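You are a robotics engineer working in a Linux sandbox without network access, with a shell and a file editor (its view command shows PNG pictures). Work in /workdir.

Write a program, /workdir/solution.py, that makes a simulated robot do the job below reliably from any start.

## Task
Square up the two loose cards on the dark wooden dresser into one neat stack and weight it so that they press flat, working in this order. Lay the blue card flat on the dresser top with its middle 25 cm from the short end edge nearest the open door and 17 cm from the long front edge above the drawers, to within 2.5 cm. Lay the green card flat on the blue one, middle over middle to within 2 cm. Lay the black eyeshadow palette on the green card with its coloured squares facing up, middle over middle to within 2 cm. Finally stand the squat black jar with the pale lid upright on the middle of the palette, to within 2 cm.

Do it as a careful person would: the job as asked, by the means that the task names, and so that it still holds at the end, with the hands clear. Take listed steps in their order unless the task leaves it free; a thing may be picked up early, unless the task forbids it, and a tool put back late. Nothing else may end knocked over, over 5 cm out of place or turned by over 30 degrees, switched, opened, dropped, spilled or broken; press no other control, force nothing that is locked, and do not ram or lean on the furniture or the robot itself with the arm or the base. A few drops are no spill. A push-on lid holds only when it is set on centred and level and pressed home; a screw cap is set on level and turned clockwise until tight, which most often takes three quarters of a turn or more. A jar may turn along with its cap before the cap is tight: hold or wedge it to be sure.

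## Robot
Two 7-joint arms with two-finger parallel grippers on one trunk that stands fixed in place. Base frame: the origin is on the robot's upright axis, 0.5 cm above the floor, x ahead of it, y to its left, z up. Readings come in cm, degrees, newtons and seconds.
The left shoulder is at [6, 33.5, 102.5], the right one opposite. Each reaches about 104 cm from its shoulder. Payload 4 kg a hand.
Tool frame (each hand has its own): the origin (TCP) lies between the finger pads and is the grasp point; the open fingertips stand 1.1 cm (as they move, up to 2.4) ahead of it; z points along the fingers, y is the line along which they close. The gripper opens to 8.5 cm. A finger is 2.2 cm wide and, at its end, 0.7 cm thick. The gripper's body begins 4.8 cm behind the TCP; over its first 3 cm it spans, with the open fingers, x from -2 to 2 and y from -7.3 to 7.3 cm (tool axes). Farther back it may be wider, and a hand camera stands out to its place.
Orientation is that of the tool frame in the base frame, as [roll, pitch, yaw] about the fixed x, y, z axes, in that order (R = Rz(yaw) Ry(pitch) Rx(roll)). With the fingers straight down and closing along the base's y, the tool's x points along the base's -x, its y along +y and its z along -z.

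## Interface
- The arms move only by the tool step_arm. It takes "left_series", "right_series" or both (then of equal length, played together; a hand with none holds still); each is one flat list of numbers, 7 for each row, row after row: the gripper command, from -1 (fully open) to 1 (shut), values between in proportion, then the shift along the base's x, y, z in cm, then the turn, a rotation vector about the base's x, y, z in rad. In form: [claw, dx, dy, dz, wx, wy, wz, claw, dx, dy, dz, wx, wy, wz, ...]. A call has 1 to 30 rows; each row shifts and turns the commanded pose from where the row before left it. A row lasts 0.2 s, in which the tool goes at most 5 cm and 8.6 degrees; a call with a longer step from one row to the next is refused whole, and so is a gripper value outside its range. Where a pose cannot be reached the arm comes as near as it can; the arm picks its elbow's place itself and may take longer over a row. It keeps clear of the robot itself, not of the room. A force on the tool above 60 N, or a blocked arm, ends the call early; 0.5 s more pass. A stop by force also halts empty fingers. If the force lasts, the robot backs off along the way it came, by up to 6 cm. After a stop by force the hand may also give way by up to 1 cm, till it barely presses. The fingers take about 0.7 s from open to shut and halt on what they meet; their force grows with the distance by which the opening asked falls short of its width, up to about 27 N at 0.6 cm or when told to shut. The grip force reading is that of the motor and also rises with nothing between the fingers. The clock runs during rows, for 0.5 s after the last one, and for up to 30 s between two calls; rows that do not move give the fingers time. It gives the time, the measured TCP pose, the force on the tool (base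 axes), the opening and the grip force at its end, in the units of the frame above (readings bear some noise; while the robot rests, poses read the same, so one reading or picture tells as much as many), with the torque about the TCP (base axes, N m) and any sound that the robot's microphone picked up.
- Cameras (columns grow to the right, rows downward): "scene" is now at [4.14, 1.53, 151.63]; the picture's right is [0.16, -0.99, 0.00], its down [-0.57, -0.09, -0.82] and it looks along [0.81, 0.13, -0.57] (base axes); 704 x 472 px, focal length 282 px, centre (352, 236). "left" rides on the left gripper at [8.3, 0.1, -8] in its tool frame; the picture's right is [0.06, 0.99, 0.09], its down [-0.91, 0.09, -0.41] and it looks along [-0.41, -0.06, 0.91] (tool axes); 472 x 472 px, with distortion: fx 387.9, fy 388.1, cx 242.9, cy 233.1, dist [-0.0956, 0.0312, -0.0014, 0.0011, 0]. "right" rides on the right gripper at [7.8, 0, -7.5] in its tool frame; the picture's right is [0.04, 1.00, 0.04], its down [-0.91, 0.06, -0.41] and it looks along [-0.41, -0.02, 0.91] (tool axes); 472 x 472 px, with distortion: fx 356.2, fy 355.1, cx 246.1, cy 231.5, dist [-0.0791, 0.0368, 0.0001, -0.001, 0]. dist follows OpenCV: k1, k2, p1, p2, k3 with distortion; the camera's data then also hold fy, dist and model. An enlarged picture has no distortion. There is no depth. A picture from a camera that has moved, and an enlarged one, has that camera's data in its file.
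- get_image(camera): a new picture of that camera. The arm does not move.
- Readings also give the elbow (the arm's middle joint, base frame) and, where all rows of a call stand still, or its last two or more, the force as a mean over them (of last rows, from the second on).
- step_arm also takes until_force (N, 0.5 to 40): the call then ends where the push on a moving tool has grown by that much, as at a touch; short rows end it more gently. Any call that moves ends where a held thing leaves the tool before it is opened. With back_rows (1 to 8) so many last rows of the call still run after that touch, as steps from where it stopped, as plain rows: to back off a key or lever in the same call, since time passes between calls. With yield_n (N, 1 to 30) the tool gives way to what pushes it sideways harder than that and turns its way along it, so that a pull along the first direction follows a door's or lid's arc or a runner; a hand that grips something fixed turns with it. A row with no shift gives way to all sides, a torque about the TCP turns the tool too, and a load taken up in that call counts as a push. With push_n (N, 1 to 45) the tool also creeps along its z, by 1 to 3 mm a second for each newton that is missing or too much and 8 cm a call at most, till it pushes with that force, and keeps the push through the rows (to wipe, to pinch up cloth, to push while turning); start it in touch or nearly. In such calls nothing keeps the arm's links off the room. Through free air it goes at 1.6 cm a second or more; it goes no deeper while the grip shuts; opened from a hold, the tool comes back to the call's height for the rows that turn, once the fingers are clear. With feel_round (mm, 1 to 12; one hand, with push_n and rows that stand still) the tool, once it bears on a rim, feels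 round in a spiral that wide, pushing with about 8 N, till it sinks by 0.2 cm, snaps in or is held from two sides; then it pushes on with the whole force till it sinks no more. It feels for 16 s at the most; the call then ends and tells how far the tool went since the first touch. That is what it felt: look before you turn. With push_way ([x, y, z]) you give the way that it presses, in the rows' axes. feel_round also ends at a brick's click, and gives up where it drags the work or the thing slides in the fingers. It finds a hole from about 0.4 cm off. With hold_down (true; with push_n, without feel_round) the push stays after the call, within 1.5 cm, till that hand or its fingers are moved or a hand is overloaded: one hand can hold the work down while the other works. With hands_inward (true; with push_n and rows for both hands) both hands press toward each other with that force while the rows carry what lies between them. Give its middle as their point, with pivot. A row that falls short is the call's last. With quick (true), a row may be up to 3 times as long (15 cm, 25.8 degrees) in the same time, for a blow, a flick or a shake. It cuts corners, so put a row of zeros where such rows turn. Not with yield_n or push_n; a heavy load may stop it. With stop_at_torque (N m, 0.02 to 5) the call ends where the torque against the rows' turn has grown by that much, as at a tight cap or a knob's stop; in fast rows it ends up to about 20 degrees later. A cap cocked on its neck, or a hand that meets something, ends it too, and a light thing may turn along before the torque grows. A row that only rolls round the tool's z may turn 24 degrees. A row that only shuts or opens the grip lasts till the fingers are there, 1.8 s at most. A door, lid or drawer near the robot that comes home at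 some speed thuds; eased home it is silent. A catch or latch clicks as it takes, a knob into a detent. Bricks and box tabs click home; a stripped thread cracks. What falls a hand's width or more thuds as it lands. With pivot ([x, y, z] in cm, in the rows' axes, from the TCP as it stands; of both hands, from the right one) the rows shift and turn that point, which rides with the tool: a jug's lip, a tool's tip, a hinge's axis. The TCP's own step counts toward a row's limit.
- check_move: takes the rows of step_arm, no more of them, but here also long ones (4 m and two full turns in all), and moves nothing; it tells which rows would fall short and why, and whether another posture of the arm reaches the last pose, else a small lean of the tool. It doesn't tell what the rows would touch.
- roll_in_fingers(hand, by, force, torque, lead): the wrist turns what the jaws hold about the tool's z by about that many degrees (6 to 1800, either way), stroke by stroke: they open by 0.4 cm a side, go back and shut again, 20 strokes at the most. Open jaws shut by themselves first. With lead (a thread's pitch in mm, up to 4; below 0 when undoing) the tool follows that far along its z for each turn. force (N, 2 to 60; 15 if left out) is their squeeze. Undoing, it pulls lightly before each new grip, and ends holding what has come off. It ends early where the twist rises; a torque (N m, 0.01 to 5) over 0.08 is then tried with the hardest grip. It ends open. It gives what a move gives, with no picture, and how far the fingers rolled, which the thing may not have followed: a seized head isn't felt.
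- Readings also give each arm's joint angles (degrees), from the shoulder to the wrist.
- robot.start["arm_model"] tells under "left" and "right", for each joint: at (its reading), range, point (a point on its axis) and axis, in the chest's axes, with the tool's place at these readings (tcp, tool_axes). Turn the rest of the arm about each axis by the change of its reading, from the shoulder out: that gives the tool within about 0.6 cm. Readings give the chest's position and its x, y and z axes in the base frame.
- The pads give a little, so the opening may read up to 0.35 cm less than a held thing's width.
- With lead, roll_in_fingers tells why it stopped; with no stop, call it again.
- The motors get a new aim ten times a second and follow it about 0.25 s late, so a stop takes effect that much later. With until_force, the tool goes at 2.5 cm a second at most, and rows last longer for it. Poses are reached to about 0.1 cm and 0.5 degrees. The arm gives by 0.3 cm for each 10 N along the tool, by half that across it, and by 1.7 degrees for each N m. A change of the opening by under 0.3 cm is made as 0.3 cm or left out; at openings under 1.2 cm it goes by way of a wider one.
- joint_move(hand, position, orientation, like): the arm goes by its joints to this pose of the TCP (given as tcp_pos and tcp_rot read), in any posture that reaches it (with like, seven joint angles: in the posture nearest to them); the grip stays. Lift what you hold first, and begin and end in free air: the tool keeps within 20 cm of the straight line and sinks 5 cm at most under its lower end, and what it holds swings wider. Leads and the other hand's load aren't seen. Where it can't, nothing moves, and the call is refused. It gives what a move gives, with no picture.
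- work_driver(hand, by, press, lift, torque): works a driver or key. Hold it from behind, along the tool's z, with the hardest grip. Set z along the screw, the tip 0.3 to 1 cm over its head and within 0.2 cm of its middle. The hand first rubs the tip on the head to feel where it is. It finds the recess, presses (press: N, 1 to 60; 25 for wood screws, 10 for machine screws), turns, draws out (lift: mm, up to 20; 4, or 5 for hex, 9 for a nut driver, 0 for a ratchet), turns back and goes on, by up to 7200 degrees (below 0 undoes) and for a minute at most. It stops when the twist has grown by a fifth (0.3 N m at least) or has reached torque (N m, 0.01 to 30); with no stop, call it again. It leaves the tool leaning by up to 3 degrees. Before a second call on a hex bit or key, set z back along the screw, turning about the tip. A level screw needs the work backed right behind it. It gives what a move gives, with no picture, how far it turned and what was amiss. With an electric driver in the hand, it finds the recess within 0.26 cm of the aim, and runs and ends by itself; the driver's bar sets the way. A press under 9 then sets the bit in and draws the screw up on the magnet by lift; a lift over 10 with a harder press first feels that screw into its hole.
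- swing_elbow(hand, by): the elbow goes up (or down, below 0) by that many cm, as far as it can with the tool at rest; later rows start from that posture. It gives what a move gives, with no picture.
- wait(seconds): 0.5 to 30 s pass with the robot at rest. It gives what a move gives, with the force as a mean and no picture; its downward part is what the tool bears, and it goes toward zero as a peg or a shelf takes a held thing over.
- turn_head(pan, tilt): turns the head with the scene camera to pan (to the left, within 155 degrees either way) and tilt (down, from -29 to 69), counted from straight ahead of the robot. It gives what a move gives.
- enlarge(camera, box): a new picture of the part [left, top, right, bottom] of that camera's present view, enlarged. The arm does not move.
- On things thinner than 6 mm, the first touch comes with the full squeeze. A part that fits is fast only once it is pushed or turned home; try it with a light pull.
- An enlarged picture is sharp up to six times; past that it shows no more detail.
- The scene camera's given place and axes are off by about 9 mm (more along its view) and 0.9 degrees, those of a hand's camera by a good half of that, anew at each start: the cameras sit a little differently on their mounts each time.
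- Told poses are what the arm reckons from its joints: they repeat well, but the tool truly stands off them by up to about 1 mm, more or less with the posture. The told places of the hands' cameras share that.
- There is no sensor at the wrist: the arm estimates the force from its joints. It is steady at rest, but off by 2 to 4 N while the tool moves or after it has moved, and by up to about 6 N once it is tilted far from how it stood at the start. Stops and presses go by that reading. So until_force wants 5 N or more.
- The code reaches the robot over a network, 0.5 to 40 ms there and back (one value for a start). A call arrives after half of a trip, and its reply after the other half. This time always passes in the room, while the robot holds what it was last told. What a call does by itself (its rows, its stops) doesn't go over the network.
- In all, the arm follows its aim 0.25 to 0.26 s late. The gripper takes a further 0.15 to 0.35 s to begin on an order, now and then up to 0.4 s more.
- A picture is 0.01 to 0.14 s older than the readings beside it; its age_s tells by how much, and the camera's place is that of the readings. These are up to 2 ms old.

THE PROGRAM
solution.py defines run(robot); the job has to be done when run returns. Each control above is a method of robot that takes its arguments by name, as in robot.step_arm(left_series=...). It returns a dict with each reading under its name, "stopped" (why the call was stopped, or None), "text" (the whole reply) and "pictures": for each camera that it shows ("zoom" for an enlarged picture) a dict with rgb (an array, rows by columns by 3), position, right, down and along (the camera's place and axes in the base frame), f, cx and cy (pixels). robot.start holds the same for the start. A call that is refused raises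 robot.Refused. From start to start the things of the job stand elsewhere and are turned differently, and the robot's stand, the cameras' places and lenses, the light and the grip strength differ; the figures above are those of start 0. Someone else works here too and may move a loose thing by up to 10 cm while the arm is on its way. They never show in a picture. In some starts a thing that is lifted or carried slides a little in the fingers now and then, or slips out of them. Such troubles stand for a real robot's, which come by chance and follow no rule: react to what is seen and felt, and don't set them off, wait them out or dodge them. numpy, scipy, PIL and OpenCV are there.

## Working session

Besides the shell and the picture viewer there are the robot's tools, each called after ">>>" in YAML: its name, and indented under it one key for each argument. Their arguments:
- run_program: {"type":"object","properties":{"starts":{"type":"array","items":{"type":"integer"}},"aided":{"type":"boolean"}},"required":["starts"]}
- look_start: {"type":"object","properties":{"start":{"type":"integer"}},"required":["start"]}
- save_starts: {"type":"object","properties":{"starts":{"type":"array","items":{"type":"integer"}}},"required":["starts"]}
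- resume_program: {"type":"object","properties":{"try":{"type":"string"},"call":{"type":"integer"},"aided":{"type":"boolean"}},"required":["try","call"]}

Start 0 reads:
t: 0.0
left_tcp_pos: [50.23, 20.77, 98.74]
left_tcp_rot: [180.0, 0.0, 180.0]
left_wrist_force: [0.0, 0.0, 0.0]
left_ft_torque: [0.0, 0.0, 0.0]
left_width: 8.52
left_grasp_force: 0.1
left_joint angles: [-2.5, 25.8, -26.8, 87.4, 12.1, 69.6, 153.8]
left_elbow: [24.01, 34.4, 140.49]
right_tcp_pos: [49.78, -21.78, 104.82]
right_tcp_rot: [-180.0, 0.0, 180.0]
right_wrist_force: [0.0, 0.0, 0.0]
right_ft_torque: [0.0, 0.0, 0.0]
right_width: 8.52
right_grasp_force: 0.1
right_joint angles: [-20.9, 30.7, -59.2, 80.1, 26.1, 83.6, 142.6]
right_elbow: [25.29, -41.3, 139.01]
chest position: [-0.0, 0.01, 102.46]
chest axes: [[1.0, 0.0, 0.0], [0.0, 1.0, 0.0], [0.0, 0.0, 1.0]]
head pan, tilt: [9.0, 35.0]
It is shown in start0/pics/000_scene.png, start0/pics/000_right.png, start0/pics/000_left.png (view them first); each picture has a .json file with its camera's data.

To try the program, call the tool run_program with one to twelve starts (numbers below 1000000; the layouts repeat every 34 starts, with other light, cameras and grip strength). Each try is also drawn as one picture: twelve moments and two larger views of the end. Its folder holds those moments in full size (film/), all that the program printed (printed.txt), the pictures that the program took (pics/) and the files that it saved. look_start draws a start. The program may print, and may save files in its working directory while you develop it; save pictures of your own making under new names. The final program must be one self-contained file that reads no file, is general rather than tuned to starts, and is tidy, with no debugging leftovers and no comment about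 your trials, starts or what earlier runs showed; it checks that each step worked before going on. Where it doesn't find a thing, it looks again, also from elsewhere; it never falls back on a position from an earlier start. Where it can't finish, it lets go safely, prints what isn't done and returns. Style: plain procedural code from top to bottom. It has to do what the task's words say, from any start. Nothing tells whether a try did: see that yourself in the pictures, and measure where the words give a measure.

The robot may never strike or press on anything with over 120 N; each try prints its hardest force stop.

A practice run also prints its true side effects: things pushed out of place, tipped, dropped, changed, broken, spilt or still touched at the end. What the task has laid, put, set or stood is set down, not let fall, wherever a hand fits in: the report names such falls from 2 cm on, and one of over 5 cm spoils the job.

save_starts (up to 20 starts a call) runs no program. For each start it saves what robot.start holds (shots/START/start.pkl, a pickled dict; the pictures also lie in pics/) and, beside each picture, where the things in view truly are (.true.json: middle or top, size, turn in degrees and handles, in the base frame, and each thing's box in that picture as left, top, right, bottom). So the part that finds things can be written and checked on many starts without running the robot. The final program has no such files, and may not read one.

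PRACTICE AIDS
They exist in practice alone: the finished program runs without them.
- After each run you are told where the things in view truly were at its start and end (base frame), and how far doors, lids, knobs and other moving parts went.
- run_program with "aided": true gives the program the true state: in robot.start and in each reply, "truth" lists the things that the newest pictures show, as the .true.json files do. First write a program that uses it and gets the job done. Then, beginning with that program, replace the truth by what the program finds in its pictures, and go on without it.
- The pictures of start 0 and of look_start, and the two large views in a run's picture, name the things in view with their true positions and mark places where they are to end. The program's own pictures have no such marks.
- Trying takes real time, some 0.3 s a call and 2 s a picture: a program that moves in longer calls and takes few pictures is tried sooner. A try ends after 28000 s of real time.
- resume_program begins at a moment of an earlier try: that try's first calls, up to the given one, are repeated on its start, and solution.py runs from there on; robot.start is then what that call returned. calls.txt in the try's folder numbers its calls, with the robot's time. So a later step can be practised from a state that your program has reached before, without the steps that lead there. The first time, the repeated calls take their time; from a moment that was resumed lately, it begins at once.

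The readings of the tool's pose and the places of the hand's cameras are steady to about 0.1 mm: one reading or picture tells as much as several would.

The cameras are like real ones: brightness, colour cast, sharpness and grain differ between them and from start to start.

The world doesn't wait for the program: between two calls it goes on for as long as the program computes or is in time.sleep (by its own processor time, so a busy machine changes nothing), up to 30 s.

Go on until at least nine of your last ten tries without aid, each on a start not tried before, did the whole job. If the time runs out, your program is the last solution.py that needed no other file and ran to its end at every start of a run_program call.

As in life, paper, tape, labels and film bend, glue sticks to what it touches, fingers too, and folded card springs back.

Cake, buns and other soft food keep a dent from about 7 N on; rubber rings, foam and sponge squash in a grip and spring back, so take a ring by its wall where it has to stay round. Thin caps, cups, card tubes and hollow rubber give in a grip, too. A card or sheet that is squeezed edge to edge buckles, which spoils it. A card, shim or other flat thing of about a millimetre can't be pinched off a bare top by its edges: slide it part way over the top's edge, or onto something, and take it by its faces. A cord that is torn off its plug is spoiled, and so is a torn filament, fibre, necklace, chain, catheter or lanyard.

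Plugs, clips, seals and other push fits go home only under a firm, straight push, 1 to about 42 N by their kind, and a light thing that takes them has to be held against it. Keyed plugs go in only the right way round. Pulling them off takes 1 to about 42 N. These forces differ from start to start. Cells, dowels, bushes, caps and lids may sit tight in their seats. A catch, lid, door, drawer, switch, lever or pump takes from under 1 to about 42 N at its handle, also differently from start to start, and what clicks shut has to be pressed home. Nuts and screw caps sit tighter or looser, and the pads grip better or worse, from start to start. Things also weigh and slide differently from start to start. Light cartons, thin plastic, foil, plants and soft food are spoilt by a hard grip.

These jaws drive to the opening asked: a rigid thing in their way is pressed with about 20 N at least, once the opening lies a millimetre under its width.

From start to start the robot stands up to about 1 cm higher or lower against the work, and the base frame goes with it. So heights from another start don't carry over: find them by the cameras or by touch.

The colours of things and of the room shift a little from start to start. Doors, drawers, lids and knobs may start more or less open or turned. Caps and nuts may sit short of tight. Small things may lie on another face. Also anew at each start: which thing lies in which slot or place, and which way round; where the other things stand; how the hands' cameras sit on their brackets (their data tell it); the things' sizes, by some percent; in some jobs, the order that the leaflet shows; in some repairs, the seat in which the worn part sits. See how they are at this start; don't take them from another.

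```bash
cd /workdir; ls -laR . | head -50; cat start0/pics/*.json; nproc; free -g; python3 -V; pip list 2>/dev/null
```

```text
.:
total 16
drwxr-xr-x  4 agent agent 4096 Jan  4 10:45 .
drwxr-xr-x 22 root  root  4096 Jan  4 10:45 ..
drwxr-xr-x  2 agent agent 4096 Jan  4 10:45 pics
drwxr-xr-x  3 agent agent 4096 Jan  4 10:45 start0

./pics:
total 8
drwxr-xr-x 2 agent agent 4096 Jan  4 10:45 .
drwxr-xr-x 4 agent agent 4096 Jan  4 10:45 ..

./start0:
total 12
drwxr-xr-x 3 agent agent 4096 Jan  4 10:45 .
drwxr-xr-x 4 agent agent 4096 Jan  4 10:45 ..
drwxr-xr-x 2 agent agent 4096 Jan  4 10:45 pics

./start0/pics:
total 1172
drwxr-xr-x 2 agent agent   4096 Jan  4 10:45 .
drwxr-xr-x 3 agent agent   4096 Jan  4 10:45 ..
-rw-r--r-- 1 agent agent    276 Jan  1  1970 000_left.json
-rw-r--r-- 1 agent agent 294122 Jan  1  1970 000_left.png
-rw-r--r-- 1 agent agent    276 Jan  1  1970 000_right.json
-rw-r--r-- 1 agent agent 351452 Jan  1  1970 000_right.png
-rw-r--r-- 1 agent agent    193 Jan  1  1970 000_scene.json
-rw-r--r-- 1 agent agent 530124 Jan  1  1970 000_scene.png
{"position": [42.04, 20.84, 106.8], "right": [-0.0572, 0.9945, -0.0879], "down": [0.9092, 0.0882, 0.4068], "along": [0.4124, -0.0567, -0.9093], "f": 387.9, "cx": 242.9, "cy": 233.1, "fy": 388.1, "dist": [-0.0956, 0.0312, -0.0014, 0.0011, 0], "model": "radial", "age_s": 0.036}{"position": [42.03, -21.71, 112.31], "right": [-0.0421, 0.9982, -0.0431], "down": [0.9117, 0.056, 0.4069], "along": [0.4085, -0.0221, -0.9125], "f": 356.2, "cx": 246.1, "cy": 231.5, "fy": 355.1, "dist": [-0.0791, 0.0368, 0.0001, -0.001, 0], "model": "radial", "age_s": 0.044}{"position": [4.14, 1.53, 151.63], "right": [0.1559, -0.9878, 0.0], "down": [-0.5664, -0.0894, -0.8193], "along": [0.8093, 0.1277, -0.5734], "f": 282.2, "cx": 352.0, "cy":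 236.0, "age_s": 0.05}2
               total        used        free      shared  buff/cache   available
Mem:               3           0           3           0           0           3
Swap:              0           0           0
Python 3.13.15
```

View /workdir/start0/pics/000_scene.png

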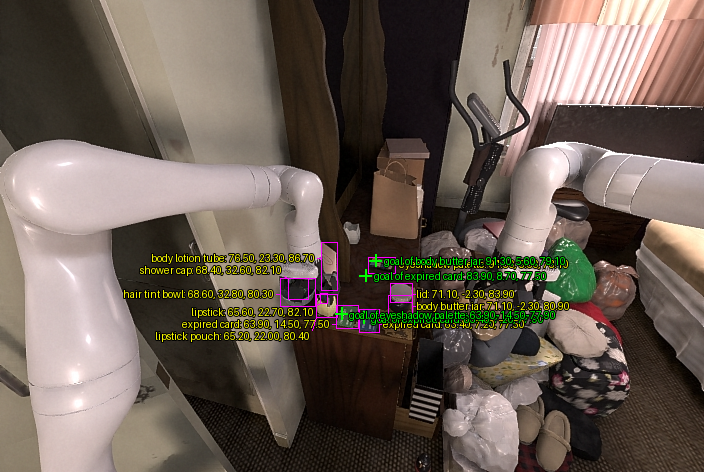

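View /workdir/start0/pics/000_right.png

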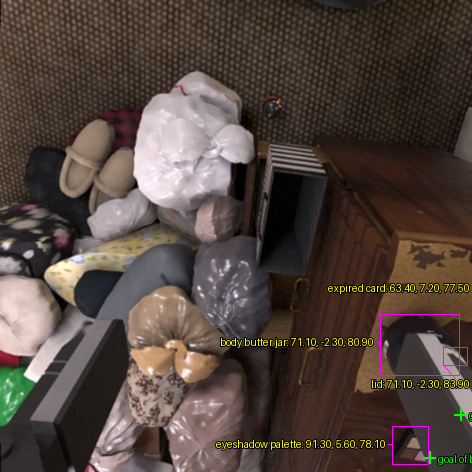

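View /workdir/start0/pics/000_left.png

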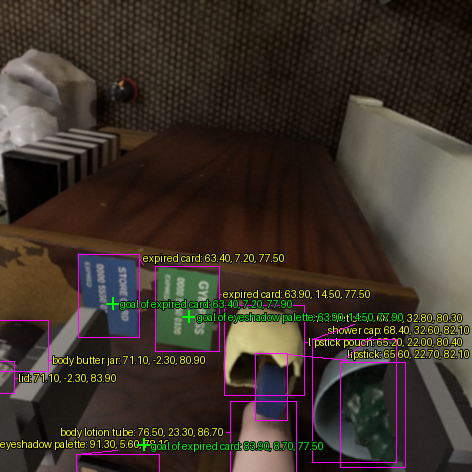

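>>> save_starts:
  starts: [0,1,2,3,4,5,6,7,8,9,10,11,12,13,14,15,16,17,18,19]

```text
shots/0: start.pkl, pics/000_scene.true.json, pics/000_right.true.json, pics/000_left.true.json
shots/1: start.pkl, pics/000_scene.true.json, pics/000_right.true.json, pics/000_left.true.json
shots/2: start.pkl, pics/000_scene.true.json, pics/000_right.true.json, pics/000_left.true.json
shots/3: start.pkl, pics/000_scene.true.json, pics/000_right.true.json, pics/000_left.true.json
shots/4: start.pkl, pics/000_scene.true.json, pics/000_right.true.json, pics/000_left.true.json
shots/5: start.pkl, pics/000_scene.true.json, pics/000_right.true.json, pics/000_left.true.json
shots/6: start.pkl, pics/000_scene.true.json, pics/000_right.true.json, pics/000_left.true.json
shots/7: start.pkl, pics/000_scene.true.json, pics/000_right.true.json, pics/000_left.true.json
shots/8: start.pkl, pics/000_scene.true.json, pics/000_right.true.json, pics/000_left.true.json
shots/9: start.pkl, pics/000_scene.true.json, pics/000_right.true.json, pics/000_left.true.json
shots/10: start.pkl, pics/000_scene.true.json, pics/000_right.true.json, pics/000_left.true.json
shots/11: start.pkl, pics/000_scene.true.json, pics/000_right.true.json, pics/000_left.true.json
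shots/12: start.pkl, pics/000_scene.true.json, pics/000_right.true.json, pics/000_left.true.json
shots/13: start.pkl, pics/000_scene.true.json, pics/000_right.true.json, pics/000_left.true.json
shots/14: start.pkl, pics/000_scene.true.json, pics/000_right.true.json, pics/000_left.true.json
shots/15: start.pkl, pics/000_scene.true.json, pics/000_right.true.json, pics/000_left.true.json
shots/16: start.pkl, pics/000_scene.true.json, pics/000_right.true.json, pics/000_left.true.json
shots/17: start.pkl, pics/000_scene.true.json, pics/000_right.true.json, pics/000_left.true.json
shots/18: start.pkl, pics/000_scene.true.json, pics/000_right.true.json, pics/000_left.true.json
shots/19: start.pkl, pics/000_scene.true.json, pics/000_right.true.json, pics/000_left.true.json
```

>>> look_start:
  start: 1

```text
t: 0.0
left_tcp_pos: [52.08, 15.53, 101.54]
left_tcp_rot: [-180.0, 0.0, -179.9]
left_wrist_force: [0.0, 0.0, 0.0]
left_ft_torque: [0.0, 0.0, 0.0]
left_width: 8.52
left_grasp_force: 0.1
left_joint angles: [-2.6, 32.0, -40.2, 76.5, 20.4, 78.7, 142.8]
left_elbow: [27.9, 34.7, 138.39]
right_tcp_pos: [46.09, -28.8, 105.71]
right_tcp_rot: [180.0, 0.0, -180.0]
right_wrist_force: [0.0, 0.0, 0.0]
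right_ft_torque: [0.0, 0.0, 0.0]
right_width: 8.52
right_grasp_force: 0.1
right_joint angles: [-42.4, 33.8, -81.7, 87.8, 33.5, 87.3, 140.5]
right_elbow: [22.2, -49.2, 137.8]
chest position: [0.0, 0.0, 102.49]
chest axes: [[1.0, 0.0004, 0.0], [-0.0004, 1.0, 0.0], [0.0, 0.0, 1.0]]
head pan, tilt: [-3.0, 55.0]
pictures: runs/002_start1/pics/000_scene.png, runs/002_start1/pics/000_right.png, runs/002_start1/pics/000_left.png
```

>>> save_starts:
  starts: [20,21,22,23,24,25,26,27,28,29,30,31,32,33]

```text
shots/20: start.pkl, pics/000_scene.true.json, pics/000_right.true.json, pics/000_left.true.json
shots/21: start.pkl, pics/000_scene.true.json, pics/000_right.true.json, pics/000_left.true.json
shots/22: start.pkl, pics/000_scene.true.json, pics/000_right.true.json, pics/000_left.true.json
shots/23: start.pkl, pics/000_scene.true.json, pics/000_right.true.json, pics/000_left.true.json
shots/24: start.pkl, pics/000_scene.true.json, pics/000_right.true.json, pics/000_left.true.json
shots/25: start.pkl, pics/000_scene.true.json, pics/000_right.true.json, pics/000_left.true.json
shots/26: start.pkl, pics/000_scene.true.json, pics/000_right.true.json, pics/000_left.true.json
shots/27: start.pkl, pics/000_scene.true.json, pics/000_right.true.json, pics/000_left.true.json
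shots/28: start.pkl, pics/000_scene.true.json, pics/000_right.true.json, pics/000_left.true.json
shots/29: start.pkl, pics/000_scene.true.json, pics/000_right.true.json, pics/000_left.true.json
shots/30: start.pkl, pics/000_scene.true.json, pics/000_right.true.json, pics/000_left.true.json
shots/31: start.pkl, pics/000_scene.true.json, pics/000_right.true.json, pics/000_left.true.json
shots/32: start.pkl, pics/000_scene.true.json, pics/000_right.true.json, pics/000_left.true.json
shots/33: start.pkl, pics/000_scene.true.json, pics/000_right.true.json, pics/000_left.true.json
```

```bash
cd /workdir; ls shots/0 shots/0/pics; cat shots/0/pics/000_scene.true.json; echo; python3 -c "
import pickle
d=pickle.load(open('shots/0/start.pkl','rb'))
for k,v in d.items():
    if k!='pictures': print(k,v)
    else:
        for c,p in v.items(): print(c,{a:(b if a!='rgb' else b.shape) for a,b in p.items()})
import cv2,scipy,numpy;print(cv2.__version__,scipy.__version__,numpy.__version__)
"
```

```text
shots/0:
pics
start.pkl

shots/0/pics:
000_left.json
000_left.png
000_left.true.json
000_right.json
000_right.png
000_right.true.json
000_scene.json
000_scene.png
000_scene.true.json
{"time_s": 0.0, "things": [{"name": "expired card", "centre": [63.4, 7.2, 77.5], "size": [5.4, 0.1, 8.6], "yaw": -91.0, "tilt": 90, "foot_top_z": [77.5, 77.6], "box": [359, 309, 379, 332]}, {"name": "expired card", "centre": [63.9, 14.5, 77.5], "size": [5.4, 0.1, 8.6], "yaw": -94.0, "tilt": 90, "foot_top_z": [77.5, 77.6], "box": [336, 305, 358, 328]}, {"name": "eyeshadow palette", "centre": [91.3, 5.6, 78.1], "size": [10.0, 6.0, 1.3], "yaw": -99.0, "tilt": 0, "foot_top_z": [77.5, 78.8], "box": [368, 257, 395, 273]}, {"name": "body butter jar", "centre": [71.1, -2.3, 80.9], "size": [7.6, 7.6, 6.8], "yaw": -90.0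, "tilt": 0, "foot_top_z": [77.5, 84.3], "box": [388, 295, 412, 314]}, {"name": "lipstick", "centre": [65.6, 22.7, 82.1], "size": [1.9, 1.9, 8.5], "yaw": -104.0, "tilt": 0, "foot_top_z": [77.9, 86.4], "box": [320, 293, 327, 303]}, {"name": "lipstick pouch", "centre": [65.2, 22.0, 80.4], "size": [5.8, 4.6, 5.8], "yaw": -104.0, "tilt": 0, "foot_top_z": [77.5, 83.3], "box": [316, 294, 337, 317]}, {"name": "shower cap", "centre": [68.4, 32.6, 82.1], "size": [7.2, 7.1, 8.5], "yaw": -103.0, "tilt": 0, "foot_top_z": [77.9, 86.4], "box": [288, 278, 308, 299]}, {"name": "hair tint bowl", "centre": [68.6, 32.8, 80.3], "size": [12.2, 11.9, 5.6], "yaw": -103.0, "tilt": 0, "foot_top_z": [77.5, 83.0], "box": [280, 278, 315, 306]}, {"name": "body lotion tube", "centre": [76.5, 23.3, 86.7], "size": [9.2, 5.0, 18.5], "yaw": -130.0, "tilt": 0, "foot_top_z": [77.5, 96.0], "box": [321, 242, 337, 290]}, {"name": "lid", "centre": [71.1, -2.3, 83.9], "size": [7.3, 7.2, 1.4], "yaw": -90.0, "tilt": 0, "foot_top_z": [83.2, 84.6], "box": [390, 283, 412, 302]}]}
stopped None
text t: 0.0
left_tcp_pos: [50.23, 20.77, 98.74]
left_tcp_rot: [180.0, 0.0, 180.0]
left_wrist_force: [0.0, 0.0, 0.0]
left_ft_torque: [0.0, 0.0, 0.0]
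left_width: 8.52
left_grasp_force: 0.1
left_joint angles: [-2.5, 25.8, -26.8, 87.4, 12.1, 69.6, 153.8]
left_elbow: [24.01, 34.4, 140.49]
right_tcp_pos: [49.78, -21.78, 104.82]
right_tcp_rot: [-180.0, 0.0, 180.0]
right_wrist_force: [0.0, 0.0, 0.0]
right_ft_torque: [0.0, 0.0, 0.0]
right_width: 8.52
right_grasp_force: 0.1
right_joint angles: [-20.9, 30.7, -59.2, 80.1, 26.1, 83.6, 142.6]
right_elbow: [25.29, -41.3, 139.01]
chest position: [-0.0, 0.01, 102.46]
chest axes: [[1.0, 0.0, 0.0], [0.0, 1.0, 0.0], [0.0, 0.0, 1.0]]
head pan, tilt: [9.0, 35.0]
t 0.0
left_tcp_pos [50.23, 20.77, 98.74]
left_tcp_rot [180.0, 0.0, 180.0]
left_wrist_force [0.0, 0.0, 0.0]
left_ft_torque [0.0, 0.0, 0.0]
left_width 8.52
left_grasp_force 0.1
left_joint angles [-2.5, 25.8, -26.8, 87.4, 12.1, 69.6, 153.8]
left_elbow [24.01, 34.4, 140.49]
right_tcp_pos [49.78, -21.78, 104.82]
right_tcp_rot [-180.0, 0.0, 180.0]
right_wrist_force [0.0, 0.0, 0.0]
right_ft_torque [0.0, 0.0, 0.0]
right_width 8.52
right_grasp_force 0.1
right_joint angles [-20.9, 30.7, -59.2, 80.1, 26.1, 83.6, 142.6]
right_elbow [25.29, -41.3, 139.01]
chest position [-0.0, 0.01, 102.46]
chest axes [[1.0, 0.0, 0.0], [0.0, 1.0, 0.0], [0.0, 0.0, 1.0]]
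head pan, tilt [9.0, 35.0]
scene {'position': array([  4.14,   1.53, 151.63]), 'right': array([ 0.1559, -0.9878,  0.    ]), 'down': array([-0.5664, -0.0894, -0.8193]), 'along': array([ 0.8093,  0.1277, -0.5734]), 'f': 282.2, 'cx': 352.0, 'cy': 236.0, 'age_s': 0.05, 'rgb': (472, 704, 3)}
right {'position': array([ 42.03, -21.71, 112.31]), 'right': array([-0.0421,  0.9982, -0.0431]), 'down': array([0.9117, 0.056 , 0.4069]), 'along': array([ 0.4085, -0.0221, -0.9125]), 'f': 356.2, 'cx': 246.1, 'cy': 231.5, 'fy': 355.1, 'dist': array([-0.0791,  0.0368,  0.0001, -0.001 ,  0.    ]), 'model': 'radial', 'age_s': 0.044, 'rgb': (472, 472, 3)}
left {'position': array([ 42.04,  20.84, 106.8 ]), 'right': array([-0.0572,  0.9945, -0.0879]), 'down': array([0.9092, 0.0882, 0.4068]), 'along': array([ 0.4124, -0.0567, -0.9093]), 'f': 387.9, 'cx': 242.9, 'cy': 233.1, 'fy': 388.1, 'dist': array([-0.0956,  0.0312, -0.0014,  0.0011,  0.    ]), 'model': 'radial', 'age_s': 0.036, 'rgb': (472, 472, 3)}
arm_model {'left': {'at': [-2.5, 25.81, -26.76, 87.42, 12.08, 69.6, 153.81], 'range': [[-175.0, 175.0], [-126.0, 126.0], [-175.0, 175.0], [2.0, 145.0], [-175.0, 175.0], [-117.0, 117.0], [-175.0, 175.0]], 'point': [[6.0, 33.0, -12.84], [5.98, 33.54, 0.0], [15.1, 34.57, 18.94], [24.02, 34.39, 38.0], [41.32, 25.19, 30.88], [50.23, 20.8, 27.19], [50.23, 20.78, 10.45]], 'axis': [[0.0, 0.0, -1.0], [-0.0436, 0.9991, 0.0], [0.435, 0.019, 0.9002], [0.3661, 0.9097, -0.196], [0.8414, -0.4135, -0.3479], [0.4411, 0.8974, 0.0001], [0.0007, -0.0002, -1.0]], 'slides': [False, False, False, False, False, False, False], 'tcp': [50.24, 20.77, -3.76], 'tool_axes': [[-1.0, -0.0002, -0.0007], [-0.0002, 1.0, -0.0002], [0.0007, -0.0002, -1.0]]}, 'right': {'at': [-20.91, 30.66, -59.16, 80.15, 26.13, 83.64, 142.57], 'range':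 [[-175.0, 175.0], [-126.0, 126.0], [-175.0, 175.0], [2.0, 145.0], [-175.0, 175.0], [-117.0, 117.0], [-175.0, 175.0]], 'point': [[6.0, -33.0, -12.84], [5.81, -33.5, 0.0], [15.6, -37.93, 18.1], [25.3, -41.28, 36.47], [41.43, -28.22, 34.45], [49.78, -21.8, 33.29], [49.77, -21.78, 16.54]], 'axis': [[0.0, 0.0, 1.0], [0.3568, 0.9342, 0.0], [-0.4763, 0.1819, -0.8603], [-0.507, 0.7425, 0.4378], [-0.7893, -0.6041, 0.1103], [-0.6078, 0.7941, 0.0001], [-0.0003, -0.0003, 1.0]], 'slides': [False, False, False, False, False, False, False], 'tcp': [49.77, -21.78, 2.34], 'tool_axes': [[-1.0, 0.0001, -0.0003], [0.0001, 1.0, 0.0003], [0.0003, 0.0003, -1.0]]}}
4.12.0 1.16.1 2.3.5
```

View /workdir/runs/002_start1/pics/000_scene.png

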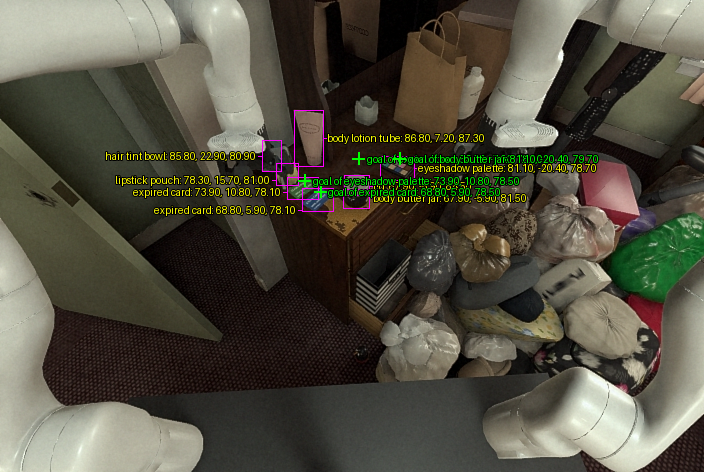

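```bash
cd /workdir; cat > tab.py <<'E'
import json,pickle,glob
for s in range(34):
    d=pickle.load(open(f'shots/{s}/start.pkl','rb'))
    th={}
    for c in ['scene','left','right']:
        for t in json.load(open(f'shots/{s}/pics/000_{c}.true.json'))['things']:
            th[(t['name'],tuple(t['centre']))]=t
    print('==',s,d['head pan, tilt'],d['left_tcp_pos'],d['right_tcp_pos'],'f',[round(p['f']) for p in d['pictures'].values()], d['chest position'])
    for t in th.values():
        if t['name'] in('expired card','eyeshadow palette','body butter jar'): print('  ',t['name'][:9],t['centre'],t['size'],t['yaw'],t['tilt'])
    print('     ',[(t['name'][:12],t['centre'][:2]) for t in th.values() if t['name'] not in('expired card','eyeshadow palette','body butter jar','lid','lipstick','shower cap')])
E
python3 tab.py
```

```text
== 0 [9.0, 35.0] [50.23, 20.77, 98.74] [49.78, -21.78, 104.82] f [282, 356, 388] [-0.0, 0.01, 102.46]
   expired c [63.4, 7.2, 77.5] [5.4, 0.1, 8.6] -91.0 90
   expired c [63.9, 14.5, 77.5] [5.4, 0.1, 8.6] -94.0 90
   eyeshadow [91.3, 5.6, 78.1] [10.0, 6.0, 1.3] -99.0 0
   body butt [71.1, -2.3, 80.9] [7.6, 7.6, 6.8] -90.0 0
      [('lipstick pou', [65.2, 22.0]), ('hair tint bo', [68.6, 32.8]), ('body lotion ', [76.5, 23.3])]
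== 1 [-3.0, 55.0] [52.08, 15.53, 101.54] [46.09, -28.8, 105.71] f [308, 321, 361] [0.0, 0.0, 102.49]
   expired c [68.8, 5.9, 78.1] [5.4, 0.1, 8.6] -130.0 90
   expired c [73.9, 10.8, 78.1] [5.4, 0.1, 8.6] -138.0 90
   eyeshadow [81.1, -20.4, 78.7] [10.0, 6.0, 1.3] -129.0 0
   body butt [67.9, -5.9, 81.5] [7.6, 7.6, 6.8] -118.0 0
      [('lipstick pou', [78.3, 15.7]), ('body lotion ', [86.8, 7.2]), ('hair tint bo', [85.8, 22.9])]
== 2 [-13.1, 42.4] [44.33, 12.1, 104.32] [48.2, -25.2, 100.86] f [355, 302, 323] [0.02, -0.01, 102.49]
   expired c [68.5, 0.1, 78.2] [5.4, 0.1, 8.6] -135.0 90
   expired c [71.7, 6.2, 78.2] [5.4, 0.1, 8.6] -132.0 90
   eyeshadow [86.6, -15.9, 78.8] [10.0, 6.0, 1.3] -132.0 0
   body butt [67.1, -12.3, 81.6] [7.6, 7.6, 6.8] -124.0 0
      [('lipstick pou', [79.5, 9.7])]
== 3 [-5.9, 38.7] [43.74, 14.09, 104.48] [50.61, -19.92, 103.77] f [292, 376, 397] [-0.0, -0.01, 102.48]
   expired c [67.4, 6.9, 77.2] [5.4, 0.1, 8.6] -132.0 90
   expired c [71.7, 11.1, 77.2] [5.4, 0.1, 8.6] -126.0 90
   eyeshadow [85.0, -16.0, 77.8] [10.0, 6.0, 1.3] -127.0 0
   body butt [67.4, -5.4, 80.5] [7.6, 7.6, 6.8] -142.0 0
      [('lipstick pou', [77.6, 17.1])]
== 4 [9.6, 50.8] [52.65, 13.48, 100.06] [41.3, -20.24, 107.95] f [283, 353, 330] [-0.01, 0.01, 102.49]
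   expired c [63.0, -0.2, 78.1] [5.4, 0.1, 8.6] -134.0 90
   expired c [68.0, 7.1, 78.1] [5.4, 0.1, 8.6] -132.0 90
   eyeshadow [76.3, -18.1, 78.7] [10.0, 6.0, 1.3] -129.0 0
   body butt [61.6, -11.4, 81.5] [7.6, 7.6, 6.8] -128.0 0
      [('lipstick pou', [76.2, 6.5]), ('hair tint bo', [79.1, 19.3]), ('body lotion ', [85.8, 9.6])]
== 5 [-14.7, 47.3] [52.04, 15.78, 100.04] [50.55, -19.9, 97.86] f [328, 319, 331] [0.01, 0.01, 102.47]
   expired c [68.4, 2.4, 79.0] [5.4, 0.1, 8.6] -139.0 90
   expired c [74.5, 8.0, 79.0] [5.4, 0.1, 8.6] -129.0 90
   eyeshadow [86.1, -14.0, 79.6] [10.0, 6.0, 1.3] -128.0 0
   body butt [67.9, -7.9, 82.3] [7.6, 7.6, 6.8] -136.0 0
      [('lipstick pou', [80.5, 12.7]), ('hair tint bo', [87.2, 20.6]), ('body lotion ', [90.2, 7.6])]
== 6 [-18.7, 42.0] [53.05, 11.74, 100.61] [45.42, -29.87, 103.78] f [283, 357, 376] [0.0, -0.01, 102.48]
   expired c [69.5, -0.1, 78.2] [5.4, 0.1, 8.6] -141.0 90
   expired c [74.6, 6.8, 78.2] [5.4, 0.1, 8.6] -133.0 90
   eyeshadow [87.9, -17.4, 78.8] [10.0, 6.0, 1.3] -130.0 0
   body butt [66.7, -11.1, 81.6] [7.6, 7.6, 6.8] -129.0 0
      [('lipstick pou', [83.4, 5.1]), ('hair tint bo', [88.3, 17.6]), ('body lotion ', [93.0, 6.7])]
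== 7 [16.3, 42.1] [48.42, 24.62, 101.77] [49.38, -22.71, 102.87] f [285, 369, 350] [0.01, 0.01, 102.48]
   expired c [70.5, 8.9, 78.0] [5.4, 0.1, 8.6] -132.0 90
   expired c [74.8, 13.9, 78.0] [5.4, 0.1, 8.6] -125.0 90
   eyeshadow [87.1, -13.2, 78.6] [10.0, 6.0, 1.3] -124.0 0
   body butt [70.9, -3.6, 81.4] [7.6, 7.6, 6.8] -132.0 0
      [('lipstick pou', [82.8, 16.6]), ('hair tint bo', [86.2, 27.1])]
== 8 [-4.3, 39.2] [53.33, 10.25, 100.93] [48.95, -23.74, 102.01] f [347, 379, 351] [-0.0, -0.01, 102.47]
   expired c [68.3, 0.3, 77.1] [5.4, 0.1, 8.6] -140.0 90
   expired c [75.6, 5.7, 77.1] [5.4, 0.1, 8.6] -142.0 90
   eyeshadow [88.2, -18.2, 77.7] [10.0, 6.0, 1.3] -133.0 0
   body butt [68.0, -11.2, 80.4] [7.6, 7.6, 6.8] -151.0 0
      [('lipstick pou', [82.8, 7.2]), ('body lotion ', [90.5, 5.3]), ('hair tint bo', [88.4, 16.5])]
== 9 [-8.1, 46.0] [55.82, 32.31, 96.74] [49.98, -21.38, 102.41] f [346, 312, 359] [0.02, 0.0, 102.46]
   expired c [68.0, 11.9, 77.4] [5.4, 0.1, 8.6] -125.0 90
   expired c [72.9, 19.0, 77.4] [5.4, 0.1, 8.6] -131.0 90
   eyeshadow [81.3, -8.3, 78.0] [10.0, 6.0, 1.3] -123.0 0
   body butt [68.1, -1.4, 80.8] [7.6, 7.6, 6.8] -140.0 0
      [('lipstick pou', [79.1, 22.1]), ('hair tint bo', [84.3, 31.1]), ('body lotion ', [89.0, 19.5])]
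== 10 [-16.3, 42.4] [44.74, 10.61, 108.64] [54.44, -34.8, 98.48] f [329, 332, 312] [-0.01, 0.0, 102.47]
   expired c [62.7, -1.1, 79.0] [5.4, 0.1, 8.6] -134.0 90
   expired c [69.0, 5.3, 79.0] [5.4, 0.1, 8.6] -131.0 90
   eyeshadow [74.3, -26.5, 79.6] [10.0, 6.0, 1.3] -131.0 0
   body butt [61.3, -12.6, 82.3] [7.6, 7.6, 6.8] -139.0 0
      [('lipstick pou', [76.8, 8.2])]
== 11 [-23.0, 45.9] [37.39, 4.22, 104.39] [51.88, -35.24, 102.46] f [310, 292, 335] [-0.0, 0.01, 102.48]
   expired c [67.8, -7.3, 78.2] [5.4, 0.1, 8.6] -137.0 90
   expired c [75.5, -0.8, 78.2] [5.4, 0.1, 8.6] -142.0 90
   eyeshadow [77.4, -32.1, 78.8] [10.0, 6.0, 1.3] -143.0 0
   body butt [66.4, -17.5, 81.5] [7.6, 7.6, 6.8] -126.0 0
      []
== 12 [-12.9, 39.4] [52.03, 15.62, 103.38] [48.75, -24.06, 102.47] f [299, 378, 374] [-0.0, -0.01, 102.49]
   expired c [70.7, 4.3, 78.5] [5.4, 0.1, 8.6] -134.0 90
   expired c [74.5, 11.8, 78.5] [5.4, 0.1, 8.6] -130.0 90
   eyeshadow [87.3, -16.7, 79.1] [10.0, 6.0, 1.3] -134.0 0
   body butt [70.5, -8.6, 81.9] [7.6, 7.6, 6.8] -118.0 0
      [('lipstick pou', [83.3, 10.2]), ('hair tint bo', [86.8, 23.1]), ('body lotion ', [92.8, 13.4])]
== 13 [5.7, 49.1] [53.08, 11.7, 97.39] [50.67, -36.98, 97.01] f [269, 366, 380] [0.0, 0.01, 102.48]
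   expired c [65.2, 0.0, 77.4] [5.4, 0.1, 8.6] -140.0 90
   expired c [70.4, 3.5, 77.4] [5.4, 0.1, 8.6] -133.0 90
   eyeshadow [74.6, -23.6, 78.0] [10.0, 6.0, 1.3] -140.0 0
   body butt [63.0, -14.0, 80.7] [7.6, 7.6, 6.8] -156.0 0
      [('lipstick pou', [76.1, 8.3]), ('body lotion ', [83.9, 2.2]), ('hair tint bo', [83.8, 15.3])]
== 14 [15.9, 50.0] [51.59, 17.18, 101.16] [51.98, -15.92, 103.97] f [347, 344, 319] [0.01, 0.01, 102.48]
   expired c [68.5, 10.4, 77.6] [5.4, 0.1, 8.6] -131.0 90
   expired c [72.2, 16.3, 77.6] [5.4, 0.1, 8.6] -132.0 90
   eyeshadow [85.8, -10.6, 78.2] [10.0, 6.0, 1.3] -133.0 0
   body butt [67.9, -0.8, 80.9] [7.6, 7.6, 6.8] -118.0 0
      [('lipstick pou', [78.3, 20.3]), ('hair tint bo', [85.3, 28.5]), ('body lotion ', [91.1, 17.8])]
== 15 [-5.1, 51.8] [53.18, 11.18, 97.63] [48.2, -25.11, 104.85] f [315, 319, 341] [0.01, 0.01, 102.47]
   expired c [66.3, -1.6, 78.3] [5.4, 0.1, 8.6] -135.0 90
   expired c [72.9, 2.8, 78.3] [5.4, 0.1, 8.6] -138.0 90
   eyeshadow [84.6, -20.9, 78.9] [10.0, 6.0, 1.3] -138.0 0
   body butt [62.7, -14.0, 81.6] [7.6, 7.6, 6.8] -145.0 0
      [('lipstick pou', [79.8, 4.1]), ('hair tint bo', [85.3, 13.6]), ('body lotion ', [89.0, 3.2])]
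== 16 [-3.7, 36.8] [44.52, 11.61, 106.55] [45.09, -30.47, 102.91] f [337, 384, 323] [0.01, -0.03, 102.48]
   expired c [67.3, -5.0, 78.3] [5.4, 0.1, 8.6] -139.0 90
   expired c [72.2, -1.6, 78.3] [5.4, 0.1, 8.6] -135.0 90
   eyeshadow [84.3, -27.5, 78.9] [10.0, 6.0, 1.3] -138.0 0
   body butt [65.9, -18.9, 81.6] [7.6, 7.6, 6.8] -145.0 0
      []
== 17 [-18.4, 51.9] [44.23, 12.49, 104.86] [44.87, -30.6, 103.22] f [275, 323, 332] [-0.0, 0.0, 102.47]
   expired c [66.2, -5.1, 77.3] [5.4, 0.1, 8.6] -136.0 90
   expired c [72.2, 0.0, 77.3] [5.4, 0.1, 8.6] -145.0 90
   eyeshadow [83.6, -21.3, 77.9] [10.0, 6.0, 1.3] -141.0 0
   body butt [63.6, -15.1, 80.7] [7.6, 7.6, 6.8] -148.0 0
      [('lipstick pou', [77.1, 5.4])]
== 18 [-10.6, 36.4] [51.09, 18.46, 101.03] [57.86, -37.16, 97.1] f [364, 330, 378] [0.01, 0.01, 102.47]
   expired c [71.4, 2.7, 77.3] [5.4, 0.1, 8.6] -136.0 90
   expired c [75.1, 7.5, 77.3] [5.4, 0.1, 8.6] -135.0 90
   eyeshadow [89.9, -17.9, 77.9] [10.0, 6.0, 1.3] -141.0 0
   body butt [70.4, -9.7, 80.7] [7.6, 7.6, 6.8] -117.0 0
      [('lipstick pou', [81.5, 9.6]), ('hair tint bo', [88.2, 19.3]), ('body lotion ', [90.0, 6.8])]
== 19 [14.2, 54.4] [44.62, 10.9, 105.16] [47.97, -25.54, 99.31] f [292, 375, 362] [0.0, -0.0, 102.48]
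   expired c [71.0, -0.7, 78.3] [5.4, 0.1, 8.6] -134.0 90
   expired c [75.8, 5.6, 78.3] [5.4, 0.1, 8.6] -131.0 90
   eyeshadow [89.8, -23.2, 78.9] [10.0, 6.0, 1.3] -136.0 0
   body butt [71.1, -11.5, 81.7] [7.6, 7.6, 6.8] -116.0 0
      [('lipstick pou', [80.7, 11.2])]
== 20 [-20.1, 54.1] [45.13, 8.41, 103.72] [44.07, -31.83, 105.38] f [317, 369, 341] [-0.0, -0.01, 102.5]
   expired c [71.3, -3.4, 78.5] [5.4, 0.1, 8.6] -136.0 90
   expired c [77.8, -0.3, 78.5] [5.4, 0.1, 8.6] -138.0 90
   eyeshadow [79.6, -28.2, 79.1] [10.0, 6.0, 1.3] -140.0 0
   body butt [70.8, -16.9, 81.9] [7.6, 7.6, 6.8] -150.0 0
      []
== 21 [2.7, 47.6] [43.71, 14.36, 106.64] [48.28, -24.98, 107.51] f [270, 326, 389] [0.01, -0.0, 102.47]
   expired c [70.2, -0.6, 77.8] [5.4, 0.1, 8.6] -142.0 90
   expired c [73.8, 4.0, 77.8] [5.4, 0.1, 8.6] -139.0 90
   eyeshadow [77.8, -26.8, 78.4] [10.0, 6.0, 1.3] -138.0 0
   body butt [68.0, -11.4, 81.2] [7.6, 7.6, 6.8] -140.0 0
      []
== 22 [-14.3, 34.7] [53.05, 11.75, 96.56] [49.28, -36.43, 105.92] f [272, 382, 306] [0.01, -0.01, 102.49]
   expired c [68.9, -11.5, 77.2] [5.4, 0.1, 8.6] -136.0 90
   expired c [76.7, -5.5, 77.2] [5.4, 0.1, 8.6] -147.0 90
   eyeshadow [83.0, -34.6, 77.8] [10.0, 6.0, 1.3] -137.0 0
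   body butt [68.6, -23.0, 80.6] [7.6, 7.6, 6.8] -148.0 0
      [('lipstick pou', [84.7, -3.6]), ('hair tint bo', [90.4, 4.1]), ('body lotion ', [89.7, -10.2])]
== 23 [6.5, 47.0] [50.34, 20.48, 97.73] [49.4, -22.64, 106.67] f [275, 378, 331] [0.03, 0.02, 102.47]
   expired c [67.3, 6.3, 78.3] [5.4, 0.1, 8.6] -131.0 90
   expired c [70.5, 12.3, 78.3] [5.4, 0.1, 8.6] -127.0 90
   eyeshadow [86.4, -13.5, 78.9] [10.0, 6.0, 1.3] -125.0 0
   body butt [65.2, -5.7, 81.7] [7.6, 7.6, 6.8] -111.0 0
      [('lipstick pou', [77.0, 16.4]), ('hair tint bo', [82.7, 25.4]), ('body lotion ', [86.7, 12.3])]
== 24 [-11.7, 47.8] [49.13, 23.11, 99.6] [53.46, -32.78, 98.36] f [278, 345, 375] [-0.0, 0.01, 102.47]
   expired c [70.7, 4.2, 77.5] [5.4, 0.1, 8.6] -125.0 90
   expired c [74.6, 10.2, 77.5] [5.4, 0.1, 8.6] -128.0 90
   eyeshadow [91.1, -12.8, 78.1] [10.0, 6.0, 1.3] -125.0 0
   body butt [71.6, -8.6, 80.9] [7.6, 7.6, 6.8] -137.0 0
      [('lipstick pou', [80.1, 14.0]), ('hair tint bo', [87.5, 22.7])]
== 25 [-9.5, 39.5] [43.38, 15.3, 106.68] [50.1, -28.77, 98.04] f [334, 356, 338] [-0.0, -0.01, 102.47]
   expired c [66.8, 7.3, 77.4] [5.4, 0.1, 8.6] -129.0 90
   expired c [70.9, 12.8, 77.4] [5.4, 0.1, 8.6] -129.0 90
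   eyeshadow [84.7, -11.1, 78.0] [10.0, 6.0, 1.3] -134.0 0
   body butt [67.5, -4.4, 80.8] [7.6, 7.6, 6.8] -129.0 0
      [('lipstick pou', [77.5, 16.5])]
== 26 [-5.2, 46.8] [43.96, 13.49, 104.44] [52.22, -24.29, 97.37] f [266, 388, 352] [0.01, -0.01, 102.47]
   expired c [71.0, 4.6, 77.3] [5.4, 0.1, 8.6] -129.0 90
   expired c [75.5, 9.1, 77.3] [5.4, 0.1, 8.6] -131.0 90
   eyeshadow [84.3, -17.5, 77.9] [10.0, 6.0, 1.3] -131.0 0
   body butt [71.1, -9.1, 80.6] [7.6, 7.6, 6.8] -136.0 0
      []
== 27 [-15.1, 49.9] [43.2, 15.67, 105.05] [51.66, -27.17, 103.16] f [282, 373, 355] [0.01, 0.01, 102.48]
   expired c [63.1, 0.4, 77.4] [5.4, 0.1, 8.6] -135.0 90
   expired c [69.6, 4.6, 77.4] [5.4, 0.1, 8.6] -139.0 90
   eyeshadow [82.7, -19.0, 78.0] [10.0, 6.0, 1.3] -134.0 0
   body butt [64.3, -12.4, 80.7] [7.6, 7.6, 6.8] -123.0 0
      [('lipstick pou', [78.8, 6.2])]
== 28 [-5.8, 43.9] [52.04, 15.81, 99.59] [47.86, -25.83, 100.78] f [316, 368, 358] [-0.01, -0.01, 102.47]
   expired c [71.7, 2.8, 79.0] [5.4, 0.1, 8.6] -132.0 90
   expired c [77.7, 8.1, 79.0] [5.4, 0.1, 8.6] -129.0 90
   eyeshadow [90.5, -15.6, 79.6] [10.0, 6.0, 1.3] -135.0 0
   body butt [73.1, -8.2, 82.3] [7.6, 7.6, 6.8] -153.0 0
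      [('lipstick pou', [85.7, 10.0]), ('body lotion ', [91.3, 5.1]), ('hair tint bo', [91.1, 20.8])]
== 29 [-6.1, 40.3] [52.77, 13.01, 101.26] [46.74, -27.71, 105.7] f [337, 332, 330] [-0.0, -0.01, 102.47]
   expired c [68.1, -4.7, 77.4] [5.4, 0.1, 8.6] -145.0 90
   expired c [75.1, 0.6, 77.4] [5.4, 0.1, 8.6] -141.0 90
   eyeshadow [74.9, -27.1, 78.0] [10.0, 6.0, 1.3] -144.0 0
   body butt [65.3, -14.2, 80.7] [7.6, 7.6, 6.8] -149.0 0
      [('lipstick pou', [81.3, 3.6]), ('body lotion ', [88.3, -2.9]), ('hair tint bo', [90.0, 9.8])]
== 30 [7.1, 46.3] [44.83, 10.28, 104.31] [45.95, -29.09, 102.58] f [289, 374, 382] [-0.0, -0.01, 102.49]
   expired c [67.2, 3.1, 77.1] [5.4, 0.1, 8.6] -137.0 90
   expired c [73.4, 7.7, 77.1] [5.4, 0.1, 8.6] -133.0 90
   eyeshadow [85.5, -22.1, 77.7] [10.0, 6.0, 1.3] -127.0 0
   body butt [66.8, -10.5, 80.5] [7.6, 7.6, 6.8] -131.0 0
      [('lipstick pou', [77.8, 12.5])]
== 31 [-9.4, 38.3] [43.87, 13.97, 107.42] [53.94, -33.22, 99.32] f [285, 355, 376] [0.01, -0.01, 102.47]
   expired c [69.5, 1.7, 78.9] [5.4, 0.1, 8.6] -135.0 90
   expired c [74.3, 5.8, 78.9] [5.4, 0.1, 8.6] -139.0 90
   eyeshadow [83.9, -19.6, 79.5] [10.0, 6.0, 1.3] -132.0 0
   body butt [68.5, -11.4, 82.3] [7.6, 7.6, 6.8] -150.0 0
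      []
== 32 [8.5, 48.7] [52.54, 13.95, 101.48] [48.64, -39.53, 99.31] f [312, 334, 372] [-0.0, 0.01, 102.47]
   expired c [68.2, -7.5, 78.4] [5.4, 0.1, 8.6] -138.0 90
   expired c [73.1, -0.8, 78.4] [5.4, 0.1, 8.6] -141.0 90
   eyeshadow [84.6, -24.4, 79.0] [10.0, 6.0, 1.3] -138.0 0
   body butt [64.5, -18.6, 81.7] [7.6, 7.6, 6.8] -137.0 0
      [('lipstick pou', [79.3, 3.1]), ('hair tint bo', [87.1, 9.0]), ('body lotion ', [89.8, -3.8])]
== 33 [-2.0, 53.0] [51.87, 15.87, 99.84] [57.84, -28.36, 98.03] f [323, 392, 369] [-0.01, 0.01, 102.49]
   expired c [67.8, 1.3, 79.0] [5.4, 0.1, 8.6] -137.0 90
   expired c [72.1, 6.0, 79.0] [5.4, 0.1, 8.6] -131.0 90
   eyeshadow [85.3, -23.2, 79.6] [10.0, 6.0, 1.3] -129.0 0
   body butt [67.4, -10.7, 82.3] [7.6, 7.6, 6.8] -125.0 0
      [('lipstick pou', [79.9, 7.4]), ('hair tint bo', [85.5, 18.0]), ('body lotion ', [88.6, 6.0])]
```

```bash
cd /workdir; mkdir -p v; python3 -c "
from PIL import Image
for k in range(3):
    M=Image.new('RGB',(704*3,472*4))
    for i in range(12):
        s=k*12+i
        if s<34: M.paste(Image.open(f'shots/{s}/pics/000_scene.png'),(704*(i%3),472*(i//3)))
    M.save(f'v/m{k}.png')
"
```

```text
(no output)
```

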